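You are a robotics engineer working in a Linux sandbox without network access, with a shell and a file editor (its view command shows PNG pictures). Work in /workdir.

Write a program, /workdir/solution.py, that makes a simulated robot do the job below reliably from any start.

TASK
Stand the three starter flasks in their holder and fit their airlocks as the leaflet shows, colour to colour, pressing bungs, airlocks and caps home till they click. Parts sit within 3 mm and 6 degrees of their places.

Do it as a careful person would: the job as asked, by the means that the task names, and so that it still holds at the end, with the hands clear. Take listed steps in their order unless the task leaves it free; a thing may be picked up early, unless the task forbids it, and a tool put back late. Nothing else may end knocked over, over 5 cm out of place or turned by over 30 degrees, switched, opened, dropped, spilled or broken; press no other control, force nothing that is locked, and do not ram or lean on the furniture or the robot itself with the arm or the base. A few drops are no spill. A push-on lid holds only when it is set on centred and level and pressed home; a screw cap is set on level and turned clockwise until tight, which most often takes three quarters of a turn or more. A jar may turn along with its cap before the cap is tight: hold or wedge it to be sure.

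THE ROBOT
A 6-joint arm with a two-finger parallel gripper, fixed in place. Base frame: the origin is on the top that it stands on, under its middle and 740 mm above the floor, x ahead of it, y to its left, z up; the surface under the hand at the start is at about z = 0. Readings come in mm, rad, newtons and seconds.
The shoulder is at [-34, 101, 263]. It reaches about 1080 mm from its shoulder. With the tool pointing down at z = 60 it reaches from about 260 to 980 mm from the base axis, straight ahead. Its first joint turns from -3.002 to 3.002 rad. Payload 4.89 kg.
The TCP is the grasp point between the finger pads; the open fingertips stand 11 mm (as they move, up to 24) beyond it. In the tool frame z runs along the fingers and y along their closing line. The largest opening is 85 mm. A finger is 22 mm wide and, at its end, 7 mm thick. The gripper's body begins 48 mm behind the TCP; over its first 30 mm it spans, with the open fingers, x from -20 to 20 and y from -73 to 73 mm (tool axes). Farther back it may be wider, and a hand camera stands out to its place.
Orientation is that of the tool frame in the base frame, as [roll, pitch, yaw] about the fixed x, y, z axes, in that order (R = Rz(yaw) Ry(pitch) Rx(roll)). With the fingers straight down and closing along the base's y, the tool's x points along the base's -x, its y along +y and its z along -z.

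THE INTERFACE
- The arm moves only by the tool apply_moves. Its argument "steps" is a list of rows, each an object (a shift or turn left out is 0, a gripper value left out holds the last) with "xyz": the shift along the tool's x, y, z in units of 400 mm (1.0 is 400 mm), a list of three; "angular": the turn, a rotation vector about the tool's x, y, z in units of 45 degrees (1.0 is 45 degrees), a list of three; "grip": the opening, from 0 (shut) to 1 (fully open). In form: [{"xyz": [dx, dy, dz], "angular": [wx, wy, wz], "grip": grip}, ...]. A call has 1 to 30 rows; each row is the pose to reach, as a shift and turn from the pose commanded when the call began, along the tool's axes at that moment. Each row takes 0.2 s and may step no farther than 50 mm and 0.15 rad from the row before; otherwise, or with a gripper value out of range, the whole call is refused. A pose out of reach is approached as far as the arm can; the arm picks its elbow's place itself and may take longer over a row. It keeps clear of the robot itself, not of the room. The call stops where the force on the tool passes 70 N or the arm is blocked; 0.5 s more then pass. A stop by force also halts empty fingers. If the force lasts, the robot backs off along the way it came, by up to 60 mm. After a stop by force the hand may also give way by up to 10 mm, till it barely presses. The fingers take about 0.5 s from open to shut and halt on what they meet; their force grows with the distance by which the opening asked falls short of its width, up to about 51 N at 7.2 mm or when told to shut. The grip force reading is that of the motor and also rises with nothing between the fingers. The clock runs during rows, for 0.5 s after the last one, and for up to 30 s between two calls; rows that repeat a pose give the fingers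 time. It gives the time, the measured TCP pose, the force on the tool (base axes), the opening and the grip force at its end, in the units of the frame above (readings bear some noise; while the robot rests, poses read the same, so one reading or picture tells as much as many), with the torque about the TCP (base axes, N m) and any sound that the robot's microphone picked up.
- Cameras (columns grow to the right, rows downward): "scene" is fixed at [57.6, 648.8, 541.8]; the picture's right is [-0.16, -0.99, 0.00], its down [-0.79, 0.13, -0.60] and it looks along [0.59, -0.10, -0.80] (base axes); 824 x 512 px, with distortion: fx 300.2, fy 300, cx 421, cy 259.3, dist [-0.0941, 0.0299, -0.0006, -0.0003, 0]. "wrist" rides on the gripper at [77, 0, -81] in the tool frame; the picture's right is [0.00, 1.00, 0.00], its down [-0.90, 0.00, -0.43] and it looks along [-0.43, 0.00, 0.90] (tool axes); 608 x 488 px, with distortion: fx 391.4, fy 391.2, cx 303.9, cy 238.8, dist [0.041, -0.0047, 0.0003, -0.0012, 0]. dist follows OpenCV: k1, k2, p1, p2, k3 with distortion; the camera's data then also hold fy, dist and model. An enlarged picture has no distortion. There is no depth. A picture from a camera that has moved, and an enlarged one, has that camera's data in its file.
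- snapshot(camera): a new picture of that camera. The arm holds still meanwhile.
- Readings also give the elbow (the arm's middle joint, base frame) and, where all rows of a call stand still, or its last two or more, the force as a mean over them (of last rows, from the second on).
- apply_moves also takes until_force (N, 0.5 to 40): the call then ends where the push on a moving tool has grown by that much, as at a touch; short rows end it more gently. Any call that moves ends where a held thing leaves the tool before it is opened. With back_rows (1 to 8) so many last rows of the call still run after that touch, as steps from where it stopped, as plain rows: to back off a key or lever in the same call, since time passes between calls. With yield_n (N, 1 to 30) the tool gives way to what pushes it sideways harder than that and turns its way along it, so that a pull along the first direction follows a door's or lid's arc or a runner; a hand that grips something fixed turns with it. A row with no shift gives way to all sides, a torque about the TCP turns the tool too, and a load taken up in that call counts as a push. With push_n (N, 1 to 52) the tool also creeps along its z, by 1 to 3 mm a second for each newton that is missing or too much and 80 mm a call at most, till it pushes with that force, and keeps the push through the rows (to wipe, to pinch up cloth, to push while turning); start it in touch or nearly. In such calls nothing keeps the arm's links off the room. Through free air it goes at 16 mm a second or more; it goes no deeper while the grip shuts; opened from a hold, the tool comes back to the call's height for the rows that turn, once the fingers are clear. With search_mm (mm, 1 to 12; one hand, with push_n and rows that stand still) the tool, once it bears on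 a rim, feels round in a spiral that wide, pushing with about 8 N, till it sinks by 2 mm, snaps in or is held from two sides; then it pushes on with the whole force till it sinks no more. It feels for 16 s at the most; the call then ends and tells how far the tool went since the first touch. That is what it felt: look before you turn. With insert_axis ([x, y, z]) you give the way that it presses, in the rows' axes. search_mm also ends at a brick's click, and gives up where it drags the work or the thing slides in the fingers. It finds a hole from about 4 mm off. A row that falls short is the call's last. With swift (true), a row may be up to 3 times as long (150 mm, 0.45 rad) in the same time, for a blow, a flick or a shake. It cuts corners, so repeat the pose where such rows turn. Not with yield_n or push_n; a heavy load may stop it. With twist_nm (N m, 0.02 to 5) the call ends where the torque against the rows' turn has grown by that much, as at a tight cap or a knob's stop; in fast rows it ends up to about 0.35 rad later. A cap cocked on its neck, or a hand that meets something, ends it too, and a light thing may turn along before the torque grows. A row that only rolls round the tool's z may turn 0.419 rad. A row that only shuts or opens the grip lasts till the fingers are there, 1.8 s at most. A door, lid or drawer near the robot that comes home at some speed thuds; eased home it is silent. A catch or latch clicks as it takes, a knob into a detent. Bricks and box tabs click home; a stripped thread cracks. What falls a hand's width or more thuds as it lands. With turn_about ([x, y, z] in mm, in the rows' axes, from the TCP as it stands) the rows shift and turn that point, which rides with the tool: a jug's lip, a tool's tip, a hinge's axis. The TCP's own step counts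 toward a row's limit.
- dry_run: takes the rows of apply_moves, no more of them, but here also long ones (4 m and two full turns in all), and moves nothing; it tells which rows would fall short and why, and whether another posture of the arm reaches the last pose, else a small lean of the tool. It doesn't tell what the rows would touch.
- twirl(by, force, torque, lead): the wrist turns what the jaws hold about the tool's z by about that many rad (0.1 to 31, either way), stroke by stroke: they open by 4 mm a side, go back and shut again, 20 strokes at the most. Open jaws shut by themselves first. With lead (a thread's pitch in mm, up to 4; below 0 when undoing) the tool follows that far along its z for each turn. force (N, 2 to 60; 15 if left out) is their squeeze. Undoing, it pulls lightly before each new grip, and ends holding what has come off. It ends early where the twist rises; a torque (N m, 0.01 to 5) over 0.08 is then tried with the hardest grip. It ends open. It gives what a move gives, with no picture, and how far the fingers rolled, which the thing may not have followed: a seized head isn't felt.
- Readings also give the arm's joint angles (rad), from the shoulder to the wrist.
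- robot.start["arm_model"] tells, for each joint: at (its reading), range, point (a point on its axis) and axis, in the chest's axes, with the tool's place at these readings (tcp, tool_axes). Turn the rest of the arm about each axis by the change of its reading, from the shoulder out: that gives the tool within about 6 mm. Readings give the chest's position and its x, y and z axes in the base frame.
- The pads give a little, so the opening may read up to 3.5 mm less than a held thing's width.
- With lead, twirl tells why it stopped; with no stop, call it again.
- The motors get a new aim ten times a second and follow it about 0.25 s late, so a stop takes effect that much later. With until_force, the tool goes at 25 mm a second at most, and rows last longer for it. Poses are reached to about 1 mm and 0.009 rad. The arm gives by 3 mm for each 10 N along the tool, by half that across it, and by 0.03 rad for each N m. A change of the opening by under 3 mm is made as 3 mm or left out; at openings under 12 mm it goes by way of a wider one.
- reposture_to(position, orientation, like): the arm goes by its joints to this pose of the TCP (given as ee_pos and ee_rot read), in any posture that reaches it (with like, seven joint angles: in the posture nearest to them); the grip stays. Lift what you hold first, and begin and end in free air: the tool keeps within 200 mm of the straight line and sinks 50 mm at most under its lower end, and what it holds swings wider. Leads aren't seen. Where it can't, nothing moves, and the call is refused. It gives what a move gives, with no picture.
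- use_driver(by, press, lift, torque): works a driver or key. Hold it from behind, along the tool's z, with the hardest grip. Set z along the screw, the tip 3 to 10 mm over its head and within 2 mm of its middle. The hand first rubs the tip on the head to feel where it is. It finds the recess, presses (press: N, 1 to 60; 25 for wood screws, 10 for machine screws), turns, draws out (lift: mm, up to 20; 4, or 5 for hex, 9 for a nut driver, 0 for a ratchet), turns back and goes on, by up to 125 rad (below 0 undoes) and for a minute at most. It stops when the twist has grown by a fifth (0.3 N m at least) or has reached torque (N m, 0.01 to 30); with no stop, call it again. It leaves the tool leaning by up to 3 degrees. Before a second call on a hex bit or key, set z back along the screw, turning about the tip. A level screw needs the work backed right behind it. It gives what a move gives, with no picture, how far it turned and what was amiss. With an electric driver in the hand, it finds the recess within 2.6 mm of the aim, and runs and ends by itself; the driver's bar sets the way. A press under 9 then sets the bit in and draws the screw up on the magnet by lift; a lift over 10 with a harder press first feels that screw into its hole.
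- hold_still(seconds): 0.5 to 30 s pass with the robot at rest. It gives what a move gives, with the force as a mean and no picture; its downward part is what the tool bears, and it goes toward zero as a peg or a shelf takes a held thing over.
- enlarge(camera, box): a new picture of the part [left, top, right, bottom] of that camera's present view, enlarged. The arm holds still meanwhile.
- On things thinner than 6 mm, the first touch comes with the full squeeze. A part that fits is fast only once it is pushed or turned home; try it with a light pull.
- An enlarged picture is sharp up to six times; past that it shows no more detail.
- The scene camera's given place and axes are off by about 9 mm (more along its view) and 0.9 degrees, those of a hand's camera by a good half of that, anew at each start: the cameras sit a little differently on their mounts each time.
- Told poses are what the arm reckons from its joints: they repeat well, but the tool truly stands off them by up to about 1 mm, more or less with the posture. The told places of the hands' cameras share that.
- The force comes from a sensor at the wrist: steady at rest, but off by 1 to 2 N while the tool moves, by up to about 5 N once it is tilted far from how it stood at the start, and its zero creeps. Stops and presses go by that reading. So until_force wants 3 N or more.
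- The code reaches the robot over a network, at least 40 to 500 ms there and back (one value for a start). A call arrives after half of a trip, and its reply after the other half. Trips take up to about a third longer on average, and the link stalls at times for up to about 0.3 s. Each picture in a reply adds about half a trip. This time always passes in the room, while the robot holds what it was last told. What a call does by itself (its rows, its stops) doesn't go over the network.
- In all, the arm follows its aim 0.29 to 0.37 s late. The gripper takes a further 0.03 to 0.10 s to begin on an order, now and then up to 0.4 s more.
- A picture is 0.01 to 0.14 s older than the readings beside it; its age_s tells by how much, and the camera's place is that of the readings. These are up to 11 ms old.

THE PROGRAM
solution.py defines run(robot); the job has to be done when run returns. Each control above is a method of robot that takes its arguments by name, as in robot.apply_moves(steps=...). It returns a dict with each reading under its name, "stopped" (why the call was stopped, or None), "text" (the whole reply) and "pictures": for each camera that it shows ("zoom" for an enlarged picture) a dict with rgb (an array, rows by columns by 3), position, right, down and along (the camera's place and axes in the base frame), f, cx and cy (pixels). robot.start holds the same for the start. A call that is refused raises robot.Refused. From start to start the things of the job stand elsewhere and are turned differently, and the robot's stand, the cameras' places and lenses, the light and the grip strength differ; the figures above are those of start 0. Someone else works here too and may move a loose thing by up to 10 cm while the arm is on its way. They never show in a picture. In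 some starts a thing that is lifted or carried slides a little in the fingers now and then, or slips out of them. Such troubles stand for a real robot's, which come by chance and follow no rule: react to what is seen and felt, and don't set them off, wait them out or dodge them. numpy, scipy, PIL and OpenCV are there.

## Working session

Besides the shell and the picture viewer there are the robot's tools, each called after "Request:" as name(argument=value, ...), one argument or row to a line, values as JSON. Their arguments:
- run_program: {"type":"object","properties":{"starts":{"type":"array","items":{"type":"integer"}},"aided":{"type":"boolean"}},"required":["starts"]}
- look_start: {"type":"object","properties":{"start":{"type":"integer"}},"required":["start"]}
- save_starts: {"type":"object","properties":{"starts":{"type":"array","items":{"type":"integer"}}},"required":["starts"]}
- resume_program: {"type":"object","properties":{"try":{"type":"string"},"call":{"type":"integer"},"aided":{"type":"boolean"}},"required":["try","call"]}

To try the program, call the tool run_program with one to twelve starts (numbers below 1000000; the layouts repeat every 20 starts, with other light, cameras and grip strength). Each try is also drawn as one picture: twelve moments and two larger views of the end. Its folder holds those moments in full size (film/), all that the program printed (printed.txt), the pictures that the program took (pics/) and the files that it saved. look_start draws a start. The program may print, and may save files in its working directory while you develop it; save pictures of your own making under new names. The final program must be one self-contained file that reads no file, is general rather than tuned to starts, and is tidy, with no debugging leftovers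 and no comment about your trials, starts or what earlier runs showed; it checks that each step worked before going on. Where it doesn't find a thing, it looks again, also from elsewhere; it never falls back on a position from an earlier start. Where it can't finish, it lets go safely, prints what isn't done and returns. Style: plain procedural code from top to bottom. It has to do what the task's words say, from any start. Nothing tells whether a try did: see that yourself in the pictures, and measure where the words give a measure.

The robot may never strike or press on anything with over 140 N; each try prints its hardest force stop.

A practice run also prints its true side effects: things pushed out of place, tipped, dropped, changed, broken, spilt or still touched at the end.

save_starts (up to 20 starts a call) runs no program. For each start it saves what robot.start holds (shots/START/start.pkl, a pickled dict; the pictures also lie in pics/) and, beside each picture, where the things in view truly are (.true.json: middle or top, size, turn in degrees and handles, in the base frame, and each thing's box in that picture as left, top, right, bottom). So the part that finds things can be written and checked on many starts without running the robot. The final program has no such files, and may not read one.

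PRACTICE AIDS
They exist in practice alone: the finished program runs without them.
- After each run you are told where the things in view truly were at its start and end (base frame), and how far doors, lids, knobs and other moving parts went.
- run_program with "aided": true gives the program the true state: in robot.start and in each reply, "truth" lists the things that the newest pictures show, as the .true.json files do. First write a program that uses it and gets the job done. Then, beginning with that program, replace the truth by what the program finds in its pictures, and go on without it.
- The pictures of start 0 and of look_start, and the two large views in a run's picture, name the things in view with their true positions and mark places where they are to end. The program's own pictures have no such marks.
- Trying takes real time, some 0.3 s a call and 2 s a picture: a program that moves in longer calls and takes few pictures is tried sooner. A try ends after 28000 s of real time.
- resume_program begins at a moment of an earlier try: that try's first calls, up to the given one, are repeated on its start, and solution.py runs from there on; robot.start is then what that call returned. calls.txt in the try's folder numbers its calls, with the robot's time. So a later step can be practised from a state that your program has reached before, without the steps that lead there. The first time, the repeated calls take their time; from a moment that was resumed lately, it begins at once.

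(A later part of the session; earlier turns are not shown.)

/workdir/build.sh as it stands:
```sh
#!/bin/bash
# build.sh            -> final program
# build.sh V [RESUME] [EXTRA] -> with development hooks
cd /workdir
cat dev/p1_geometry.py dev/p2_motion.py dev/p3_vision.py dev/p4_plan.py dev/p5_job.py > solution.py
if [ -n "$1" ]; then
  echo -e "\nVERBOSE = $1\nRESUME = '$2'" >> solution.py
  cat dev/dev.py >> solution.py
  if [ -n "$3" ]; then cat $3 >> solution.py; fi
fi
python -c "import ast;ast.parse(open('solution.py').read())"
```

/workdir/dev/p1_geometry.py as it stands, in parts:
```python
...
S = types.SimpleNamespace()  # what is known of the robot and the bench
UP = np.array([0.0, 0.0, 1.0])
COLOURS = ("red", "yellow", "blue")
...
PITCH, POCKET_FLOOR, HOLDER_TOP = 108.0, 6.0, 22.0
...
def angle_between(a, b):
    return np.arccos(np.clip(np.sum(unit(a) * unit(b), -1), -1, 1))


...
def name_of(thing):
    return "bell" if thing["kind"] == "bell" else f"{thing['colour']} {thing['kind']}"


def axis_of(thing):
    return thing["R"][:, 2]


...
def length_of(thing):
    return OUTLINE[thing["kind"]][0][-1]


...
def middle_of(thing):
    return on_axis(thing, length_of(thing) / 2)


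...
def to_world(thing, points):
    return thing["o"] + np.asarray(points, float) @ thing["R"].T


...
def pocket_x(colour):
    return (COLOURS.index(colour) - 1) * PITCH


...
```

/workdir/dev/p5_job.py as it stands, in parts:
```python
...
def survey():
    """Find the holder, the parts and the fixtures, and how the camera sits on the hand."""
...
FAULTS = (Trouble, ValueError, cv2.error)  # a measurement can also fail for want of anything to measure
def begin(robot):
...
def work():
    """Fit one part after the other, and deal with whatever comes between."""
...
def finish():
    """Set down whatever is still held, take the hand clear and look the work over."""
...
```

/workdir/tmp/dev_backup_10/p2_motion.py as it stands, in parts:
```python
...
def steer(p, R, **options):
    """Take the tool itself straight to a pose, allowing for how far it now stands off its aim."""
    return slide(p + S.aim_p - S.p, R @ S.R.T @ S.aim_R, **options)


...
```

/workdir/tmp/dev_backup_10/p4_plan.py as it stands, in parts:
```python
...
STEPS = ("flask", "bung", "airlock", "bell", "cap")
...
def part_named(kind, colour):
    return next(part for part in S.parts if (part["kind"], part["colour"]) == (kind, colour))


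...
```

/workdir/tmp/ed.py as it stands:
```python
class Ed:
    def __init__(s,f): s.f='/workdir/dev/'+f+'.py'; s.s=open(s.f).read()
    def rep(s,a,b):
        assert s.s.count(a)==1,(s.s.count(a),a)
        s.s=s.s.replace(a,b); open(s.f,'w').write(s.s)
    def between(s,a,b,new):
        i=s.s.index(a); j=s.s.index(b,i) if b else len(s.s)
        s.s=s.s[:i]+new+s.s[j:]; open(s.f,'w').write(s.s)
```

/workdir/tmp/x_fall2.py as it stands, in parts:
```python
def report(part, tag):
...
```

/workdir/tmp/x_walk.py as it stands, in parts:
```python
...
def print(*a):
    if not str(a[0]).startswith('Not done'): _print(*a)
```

Request:
run_program(
  starts=[1115,1109,1112,1120],
  aided=true,
)

```text
start 1115: the program ran to its end; ended at 930 s after 475 calls; force stops 0; side effects: none; picture: runs/105_start1115/film.png
truly, at the start (base frame, mm): red taped flask middle [447.0, 385.0, 70.0], turned -64.0 degrees; white airlock bell middle [138.0, 962.0, 21.0], turned 99.0 degrees; yellow taped flask middle [118.0, 437.0, 70.0], turned 105.0 degrees; white airlock bell middle [333.0, 545.0, 21.0], turned -144.0 degrees; blue taped flask middle [267.0, 169.0, 70.0], turned 116.0 degrees; white airlock bell middle [105.0, 707.0, 21.0], turned -54.0 degrees; red bung middle [185.0, 845.0, 16.0], turned -90.0 degrees; red banded airlock middle [-33.0, 869.0, 17.0], turned -174.0 degrees; red dust cap middle [109.0, 623.0, 6.0], turned -146.0 degrees; yellow bung middle [318.0, 917.0, 16.0], turned 63.0 degrees; yellow banded airlock middle [231.0, 630.0, 25.0], turned 110.0 degrees; yellow dust cap middle [164.0, 778.0, 6.0], turned -161.0 degrees; blue bung middle [124.0, 539.0, 16.0], turned 143.0 degrees; blue banded airlock middle [352.0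, 779.0, 17.0], turned 113.0 degrees; blue dust cap middle [446.0, 836.0, 6.0], turned -22.0 degrees; airlock leaflet middle [-76.0, 520.0, 133.0], turned 86.0 degrees
truly, at the end (base frame, mm): red taped flask middle [244.0, 433.0, 76.0], turned -45.0 degrees; white airlock bell middle [236.0, 552.0, 187.0], turned -153.0 degrees; yellow taped flask middle [242.0, 543.0, 79.0], turned 98.0 degrees; white airlock bell middle [243.0, 649.0, 185.0], turned -133.0 degrees; blue taped flask middle [243.0, 648.0, 76.0], turned 60.0 degrees; white airlock bell middle [243.0, 435.0, 185.0], turned -97.0 degrees; red bung middle [244.0, 433.0, 142.0], turned -109.0 degrees; red banded airlock middle [244.0, 433.0, 177.0], turned 34.0 degrees; red dust cap middle [244.0, 433.0, 221.0], turned 176.0 degrees; yellow bung middle [238.0, 548.0, 145.0], turned 115.0 degrees; yellow banded airlock middle [236.0, 551.0, 180.0], turned 1.0 degrees; yellow dust cap middle [234.0, 554.0, 223.0], turned -164.0 degrees; blue bung middle [243.0, 648.0, 142.0], turned 135.0 degrees; blue banded airlock middle [243.0, 648.0, 177.0], turned -3.0 degrees; blue dust cap middle [243.0, 648.0, 221.0], turned 38.0 degrees
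225: 2.0 -> 1.2 in 18 315: 1.8 -> 1.2 in 18 235: 1.9 -> 2.2 in 8 305: 2.6 -> 1.4 in 18
END red tilt 0 [6.0, 146.0] centre in holder [-0.7  0.1 76. ] est [ 1.1 -1.1 76.2]
END yellow tilt 5 [4.0, 153.0] centre in holder [ 1.3  1.9 79. ] est [ 3.9  0.5 78.8]
END blue tilt 0 [6.0, 146.0] centre in holder [-1.7  0.8 76. ] est [-0.2 -0.6 76.3]
cpu 87
All three flasks stand in the holder with their airlocks fitted.

start 1109: the program ran to its end; ended at 726 s after 362 calls; force stops 0; side effects: none; picture: runs/105_start1109/film.png
truly, at the start (base frame, mm): red taped flask middle [904.0, -85.0, 70.0], turned -175.0 degrees; white airlock bell middle [525.0, -476.0, 21.0], turned -167.0 degrees; yellow taped flask middle [1037.0, -117.0, 70.0], turned 100.0 degrees; white airlock bell middle [748.0, -169.0, 21.0], turned -38.0 degrees; white airlock bell middle [501.0, -253.0, 21.0], turned -67.0 degrees; red bung middle [653.0, -303.0, 16.0], turned 33.0 degrees; red banded airlock middle [484.0, -562.0, 17.0], turned -3.0 degrees; red dust cap middle [665.0, -598.0, 6.0], turned -126.0 degrees; yellow bung middle [699.0, -95.0, 16.0], turned 103.0 degrees; yellow banded airlock middle [717.0, -383.0, 17.0], turned -153.0 degrees; yellow dust cap middle [847.0, -357.0, 6.0], turned 3.0 degrees; blue bung middle [552.0, -53.0, 16.0], turned -100.0 degrees; blue banded airlock middle [924.0, -418.0, 17.0], turned 167.0 degrees; blue dust cap middle [555.0, -344.0, 6.0], turned 172.0 degrees; grain hopper middle [315.0, -322.0, 50.0], turned -90.0 degrees; black bearing bar middle [210.0, -402.0, 14.0], turned -180.0 degrees
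truly, at the end (base frame, mm): red taped flask middle [970.0, -255.0, 76.0], turned -71.0 degrees; white airlock bell middle [850.0, -264.0, 187.0], turned -142.0 degrees; yellow taped flask middle [856.0, -259.0, 78.0], turned 14.0 degrees; white airlock bell middle [752.0, -257.0, 185.0], turned -52.0 degrees; blue taped flask middle [752.0, -257.0, 76.0], turned -54.0 degrees; white airlock bell middle [970.0, -255.0, 185.0], turned -21.0 degrees; red bung middle [970.0, -255.0, 142.0], turned -70.0 degrees; red banded airlock middle [970.0, -255.0, 177.0], turned 127.0 degrees; red dust cap middle [970.0, -255.0, 221.0], turned -73.0 degrees; yellow bung middle [853.0, -262.0, 144.0], turned 95.0 degrees; yellow banded airlock middle [851.0, -264.0, 179.0], turned 114.0 degrees; yellow dust cap middle [848.0, -266.0, 223.0], turned 20.0 degrees; blue bung middle [752.0, -257.0, 142.0], turned -108.0 degrees; blue banded airlock middle [752.0, -257.0, 177.0], turned 130.0 degrees; blue dust cap middle [752.0, -257.0, 221.0], turned -173.0 degrees
225: there is no room to centre it 315: there is no room to centre it 235: 2.7 -> 2.0 in 18 305: there is no room to centre it
END red tilt 0 [6.0, 146.0] centre in holder [-2.8 -1.3 76. ] est [-2.4 -1.2 75.7]
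END yellow tilt 4 [4.0, 153.0] centre in holder [ 3.2  2.8 78. ] est [ 3.1  2.  78.2]
END blue tilt 0 [6.0, 146.0] centre in holder [-0.8  0.9 76. ] est [-0.6  0.8 75.8]
cpu 73
All three flasks stand in the holder with their airlocks fitted.

start 1112: the program ran to its end; ended at 722 s after 422 calls; force stops 0; side effects: none; picture: runs/105_start1112/film.png
truly, at the start (base frame, mm): red taped flask middle [379.0, -129.0, 70.0], turned -18.0 degrees; white airlock bell middle [247.0, -755.0, 21.0], turned 67.0 degrees; yellow taped flask middle [389.0, -364.0, 70.0], turned -9.0 degrees; white airlock bell middle [555.0, -692.0, 21.0], turned 112.0 degrees; blue taped flask middle [109.0, -275.0, 70.0], turned 76.0 degrees; white airlock bell middle [360.0, -470.0, 21.0], turned 0.0 degrees; red bung middle [501.0, -645.0, 16.0], turned 103.0 degrees; red banded airlock middle [215.0, -705.0, 17.0], turned -89.0 degrees; red dust cap middle [374.0, -264.0, 6.0], turned -159.0 degrees; yellow bung middle [218.0, -599.0, 16.0], turned -172.0 degrees; yellow banded airlock middle [414.0, -496.0, 17.0], turned -34.0 degrees; yellow dust cap middle [298.0, -605.0, 6.0], turned -103.0 degrees; blue bung middle [93.0, -720.0, 16.0], turned 92.0 degrees; blue banded airlock middle [327.0, -710.0, 17.0], turned -108.0 degrees; blue dust cap middle [113.0, -420.0, 6.0], turned 2.0 degrees
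truly, at the end (base frame, mm): red taped flask middle [255.0, -231.0, 76.0], turned -9.0 degrees; white airlock bell middle [259.0, -449.0, 185.0], turned 71.0 degrees; yellow taped flask middle [259.0, -344.0, 78.0], turned -31.0 degrees; white airlock bell middle [265.0, -350.0, 187.0], turned 99.0 degrees; blue taped flask middle [258.0, -449.0, 76.0], turned 102.0 degrees; white airlock bell middle [255.0, -229.0, 185.0], turned -9.0 degrees; red bung middle [255.0, -231.0, 142.0], turned -71.0 degrees; red banded airlock middle [255.0, -231.0, 177.0], turned -2.0 degrees; red dust cap middle [255.0, -231.0, 221.0], turned -168.0 degrees; yellow bung middle [262.0, -348.0, 144.0], turned -160.0 degrees; yellow banded airlock middle [263.0, -350.0, 179.0], turned -154.0 degrees; yellow dust cap middle [265.0, -353.0, 223.0], turned -140.0 degrees; blue bung middle [258.0, -449.0, 142.0], turned 112.0 degrees; blue banded airlock middle [258.0, -449.0, 177.0], turned -114.0 degrees; blue dust cap middle [258.0, -449.0, 221.0], turned -5.0 degrees
225: 2.1 -> 2.1 in 8 315: 3.1 -> 0.6 in 18 235: there is no room to centre it 305: 2.6 -> 2.0 in 18
END red tilt 0 [6.0, 146.0] centre in holder [-1.6 -1.7 76. ] est [-1.5 -1.4 76. ]
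END yellow tilt 4 [4.0, 152.0] centre in holder [ 3.4  2.2 78. ] est [ 3.5  1.6 78.1]
END blue tilt 0 [6.0, 146.0] centre in holder [ 0.4  1.2 76. ] est [ 0.1  1.6 76.3]
cpu 73
All three flasks stand in the holder with their airlocks fitted.

start 1120: the program ran to its end; ended at 745 s after 446 calls; force stops 0; side effects: none; picture: runs/105_start1120/film.png
truly, at the start (base frame, mm): red taped flask middle [358.0, 443.0, 70.0], turned -66.0 degrees; white airlock bell middle [355.0, 734.0, 21.0], turned -94.0 degrees; yellow taped flask middle [48.0, 234.0, 70.0], turned -85.0 degrees; white airlock bell middle [190.0, 725.0, 21.0], turned 113.0 degrees; blue taped flask middle [355.0, 239.0, 70.0], turned -109.0 degrees; white airlock bell middle [253.0, 834.0, 21.0], turned 175.0 degrees; red bung middle [307.0, 884.0, 16.0], turned -151.0 degrees; red banded airlock middle [29.0, 585.0, 17.0], turned -156.0 degrees; red dust cap middle [117.0, 710.0, 6.0], turned 88.0 degrees; yellow bung middle [126.0, 875.0, 16.0], turned -176.0 degrees; yellow banded airlock middle [68.0, 433.0, 17.0], turned -171.0 degrees; yellow dust cap middle [182.0, 780.0, 6.0], turned -75.0 degrees; blue bung middle [91.0, 615.0, 16.0], turned -131.0 degrees; blue banded airlock middle [197.0, 611.0, 25.0], turned -57.0 degrees; blue dust cap middle [193.0, 851.0, 6.0], turned 75.0 degrees
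truly, at the end (base frame, mm): red taped flask middle [193.0, 383.0, 76.0], turned -62.0 degrees; white airlock bell middle [192.0, 382.0, 185.0], turned -94.0 degrees; yellow taped flask middle [191.0, 493.0, 78.0], turned -31.0 degrees; white airlock bell middle [185.0, 500.0, 187.0], turned 127.0 degrees; blue taped flask middle [193.0, 598.0, 76.0], turned -57.0 degrees; white airlock bell middle [193.0, 598.0, 185.0], turned 169.0 degrees; red bung middle [193.0, 383.0, 142.0], turned -61.0 degrees; red banded airlock middle [193.0, 383.0, 177.0], turned 29.0 degrees; red dust cap middle [193.0, 383.0, 221.0], turned 64.0 degrees; yellow bung middle [188.0, 497.0, 144.0], turned 169.0 degrees; yellow banded airlock middle [186.0, 499.0, 179.0], turned -19.0 degrees; yellow dust cap middle [184.0, 502.0, 223.0], turned -97.0 degrees; blue bung middle [193.0, 598.0, 142.0], turned -142.0 degrees; blue banded airlock middle [193.0, 598.0, 177.0], turned -36.0 degrees; blue dust cap middle [193.0, 598.0, 221.0], turned 68.0 degrees
225: 2.1 -> 2.0 in 18 315: 2.5 -> 0.6 in 18 235: 1.9 -> 2.1 in 8 305: 2.5 -> 0.1 in 18
END red tilt 0 [6.0, 146.0] centre in holder [ 0.8  0.4 76. ] est [ 0.2 -0.1 75.5]
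END yellow tilt 4 [5.0, 152.0] centre in holder [ 2.8  2.9 78. ] est [ 3.3  1.4 78.1]
END blue tilt 0 [6.0, 146.0] centre in holder [-0.2  1.3 76. ] est [-0.1  0.4 75.5]
cpu 77
All three flasks stand in the holder with their airlocks fitted.
```

```bash
cd /workdir && grep -h "FLASK" runs/105_start1109/full.txt; echo; grep -h FLASK runs/105_start1112/full.txt; echo; grep -h FLASK runs/105_start1115/full.txt; awk '/FLASK red/{n++} n>=3 && n<=5' runs/105_start1112/full.txt | grep -A14 "3.1 true" | cut -c1-170
```

```text
  FLASK red 316 [0.4 0.5] 0.7 true [-0.4  1.9] [968.0, -258.0, 76.0] 0 bell [968.0, -257.0, 185.0]
  FLASK blue 320 [0.  0.3] 0.3 true [0.2 0.7] [752.0, -257.0, 76.0] 0 bell [752.0, -257.0, 185.0]
  FLASK red 324 [0.3 0.6] 0.7 true [-0.2  1.9] [968.0, -258.0, 76.0] 0 bell [968.0, -257.0, 185.0]
  FLASK red 328 [0.2 0.6] 0.6 true [-0.3  1.8] [968.0, -258.0, 76.0] 0 bell [968.0, -257.0, 185.0]
  FLASK red 332 [0.1 0.6] 0.6 true [-0.2  1.8] [968.0, -258.0, 76.0] 0 bell [968.0, -257.0, 185.0]
  FLASK red 342 [-1.8 -2. ] 2.7 true [-2.4 -1.7] [970.0, -255.0, 76.0] 0 bell [970.0, -254.0, 185.0]
  FLASK red 346 [-1.8 -1.8] 2.5 true [-2.4 -1.4] [970.0, -255.0, 76.0] 0 bell [970.0, -254.0, 185.0]
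  FLASK red 356 [-1.6 -1.2] 2.0 true [-2.9 -1.5] [970.0, -255.0, 76.0] 0 bell [970.0, -255.0, 185.0]
  FLASK red 360 [-1.7 -1.1] 2.1 true [-2.8 -1.3] [970.0, -255.0, 76.0] 0 bell [970.0, -255.0, 185.0]

  FLASK red 323 [ 1.1 -1.2] 1.7 true [ 1.1 -1.8] [256.0, -234.0, 76.0] 0 bell [255.0, -232.0, 185.0]
  FLASK blue 327 [0.6 0.5] 0.8 true [ 0.9 -0.1] [258.0, -449.0, 76.0] 0 bell [259.0, -449.0, 185.0]
  FLASK red 331 [ 1.3 -1.3] 1.9 true [ 1.2 -1.9] [256.0, -234.0, 76.0] 0 bell [255.0, -232.0, 185.0]
  FLASK red 341 [ 1.  -1.9] 2.1 true [-0.1 -2.4] [255.0, -233.0, 76.0] 0 bell [254.0, -231.0, 185.0]
  FLASK red 345 [ 0.8 -1.9] 2.1 true [-0.3 -2.4] [255.0, -233.0, 76.0] 0 bell [254.0, -231.0, 185.0]
  FLASK red 349 [ 0.9 -1.9] 2.1 true [-0.2 -2.3] [255.0, -233.0, 76.0] 0 bell [254.0, -231.0, 185.0]
  FLASK red 359 [ 2.  -2.3] 3.1 true [ 0.9 -2.9] [255.0, -234.0, 76.0] 0 bell [254.0, -232.0, 185.0]
  FLASK red 363 [ 2.  -2.4] 3.1 true [ 1.1 -3. ] [255.0, -234.0, 76.0] 0 bell [254.0, -232.0, 185.0]
  FLASK red 373 [-0.3  0.5] 0.6 true [-0.6  1.2] [258.0, -232.0, 76.0] 0 bell [257.0, -230.0, 185.0]
  FLASK red 377 [-0.9  0.5] 1.1 true [-1.   0.4] [258.0, -232.0, 76.0] 0 bell [257.0, -230.0, 185.0]
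  FLASK red 388 [-1.6 -1.9] 2.5 true [-2.2 -2.3] [255.0, -231.0, 76.0] 0 bell [254.0, -229.0, 185.0]
  FLASK red 392 [-1.8 -1.9] 2.6 true [-2.2 -2.4] [255.0, -231.0, 76.0] 0 bell [254.0, -229.0, 185.0]
  FLASK red 396 [-1.5 -1.8] 2.4 true [-2.2 -2.1] [255.0, -231.0, 76.0] 0 bell [254.0, -229.0, 185.0]
  FLASK red 406 [-0.8 -2.4] 2.6 true [-0.9 -4.2] [254.0, -232.0, 76.0] 0 bell [254.0, -230.0, 185.0]
  FLASK red 410 [-0.5 -2.5] 2.5 true [-0.6 -4.1] [254.0, -232.0, 76.0] 0 bell [254.0, -230.0, 185.0]
  FLASK red 420 [-1.3 -1.5] 2.0 true [-1.6 -1.7] [255.0, -231.0, 76.0] 0 bell [255.0, -229.0, 185.0]

  FLASK red 367 [-0.2  0.1] 0.2 true [-2.1  0.5] [243.0, 432.0, 76.0] 0 bell [243.0, 433.0, 185.0]
  FLASK blue 371 [0.  0.2] 0.2 true [-1.2  0.8] [243.0, 648.0, 76.0] 0 bell [243.0, 649.0, 185.0]
  FLASK red 375 [-0.2  0. ] 0.2 true [-1.9  0.6] [243.0, 432.0, 76.0] 0 bell [243.0, 433.0, 185.0]
  FLASK red 385 [-0.6 -1.8] 2.0 true [-1.4 -0.7] [245.0, 432.0, 76.0] 0 bell [245.0, 433.0, 185.0]
  FLASK red 389 [-0.7 -2.1] 2.3 true [-1.1 -0.5] [245.0, 432.0, 76.0] 0 bell [245.0, 433.0, 185.0]
  FLASK red 399 [-0.4 -1.1] 1.2 true [-1.8  0.1] [244.0, 432.0, 76.0] 0 bell [244.0, 433.0, 185.0]
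  FLASK red 403 [-0.2 -0.8] 0.9 true [-1.9 -0.4] [244.0, 432.0, 76.0] 0 bell [244.0, 433.0, 185.0]
  FLASK red 413 [ 0.2 -1.8] 1.8 true [-1.2 -0.5] [245.0, 432.0, 76.0] 0 bell [245.0, 434.0, 185.0]
  FLASK red 417 [ 0.2 -2.2] 2.2 true [-1.2 -0.6] [245.0, 432.0, 76.0] 0 bell [245.0, 434.0, 185.0]
  FLASK red 427 [ 0.2 -1.2] 1.2 true [-0.9 -0.1] [244.0, 433.0, 76.0] 0 bell [243.0, 434.0, 185.0]
  FLASK red 431 [ 0.5 -0.6] 0.7 true [-0.9 -0.4] [244.0, 433.0, 76.0] 0 bell [243.0, 434.0, 185.0]
  FLASK red 441 [-0.3 -1.9] 1.9 true [-1.2 -0.4] [245.0, 432.0, 76.0] 0 bell [245.0, 433.0, 185.0]
  FLASK red 445 [-0.2 -2.2] 2.2 true [-1.  -0.7] [245.0, 432.0, 76.0] 0 bell [245.0, 433.0, 185.0]
  FLASK red 449 [-0.4 -2.1] 2.1 true [-0.6 -0.6] [245.0, 432.0, 76.0] 0 bell [245.0, 433.0, 185.0]
  FLASK red 459 [ 1.7 -2. ] 2.6 true [ 1.5 -0.4] [245.0, 434.0, 76.0] 0 bell [245.0, 435.0, 185.0]
  FLASK red 463 [ 1.7 -2. ] 2.6 true [ 1.6 -0.3] [245.0, 434.0, 76.0] 0 bell [245.0, 435.0, 185.0]
  FLASK red 473 [ 1.3 -0.6] 1.4 true [-0.7  0.1] [244.0, 433.0, 76.0] 0 bell [243.0, 435.0, 185.0]
```

```bash
cd /workdir && python - <<'EOF'
import sys; sys.path.insert(0,'/workdir/tmp')
from ed import Ed
e=Ed('p5_job')
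e.rep('''        if np.linalg.norm(offset) < 2.2:
            return
        p, R, way''','''        if np.linalg.norm(offset) < 2:
            return
        p, R, way''')
e.rep("steer(p + 0.7 * attempt * way, R, step=1, until_force=6)","steer(p + (0.5 + 0.7 * attempt) * way, R, step=1, until_force=6)")
e.between('def run(robot):',None,'''def report():
    left = [f"{colour} {kind}" for kind in STEPS for colour in COLOURS
            if not S.parts or part_named(kind, colour)["state"] != "fitted"]
    print("Not done: " + ", ".join(left) if left else "All three flasks stand in the holder with their airlocks fitted.")
    for flask in standing_flasks():
        place = to_world(S.holder, (pocket_x(flask["colour"]), 0, POCKET_FLOOR + length_of(flask) / 2))
        off, lean = np.linalg.norm(middle_of(flask) - place), np.degrees(angle_between(axis_of(flask), UP))
        if off > 3.5 or lean > 3:
            print(f"The {name_of(flask)} leans by {lean:.1f} degrees in its pocket; its middle is {off:.1f} mm off its place.")


def run(robot):
    begin(robot)
    try:
        survey()
        work()
        true_up()
    except FAULTS as trouble:
        print(f"Stopped: {trouble}.")
    if S.parts:
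        finish()
    report()
''')
e.rep('''def true_up():
    """See to it that the flasks that stand plumb are still in the middle of their pockets."""
    for flask in S.parts:
        if (flask["kind"], flask["state"]) == ("flask", "fitted") and axis_of(flask)[2] > 0.999 and S.held is None:
''','''def standing_flasks():
    return [part for part in S.parts if (part["kind"], part["state"]) == ("flask", "fitted")]


def true_up():
    """See to it that the flasks that stand plumb are still in the middle of their pockets."""
    for flask in standing_flasks():
        if axis_of(flask)[2] > 0.999 and S.held is None:
''')
e.rep("if off > 3.5 or lean > 3:","if off > 3:")
EOF
./build.sh 0
```

```text
(no output)
```

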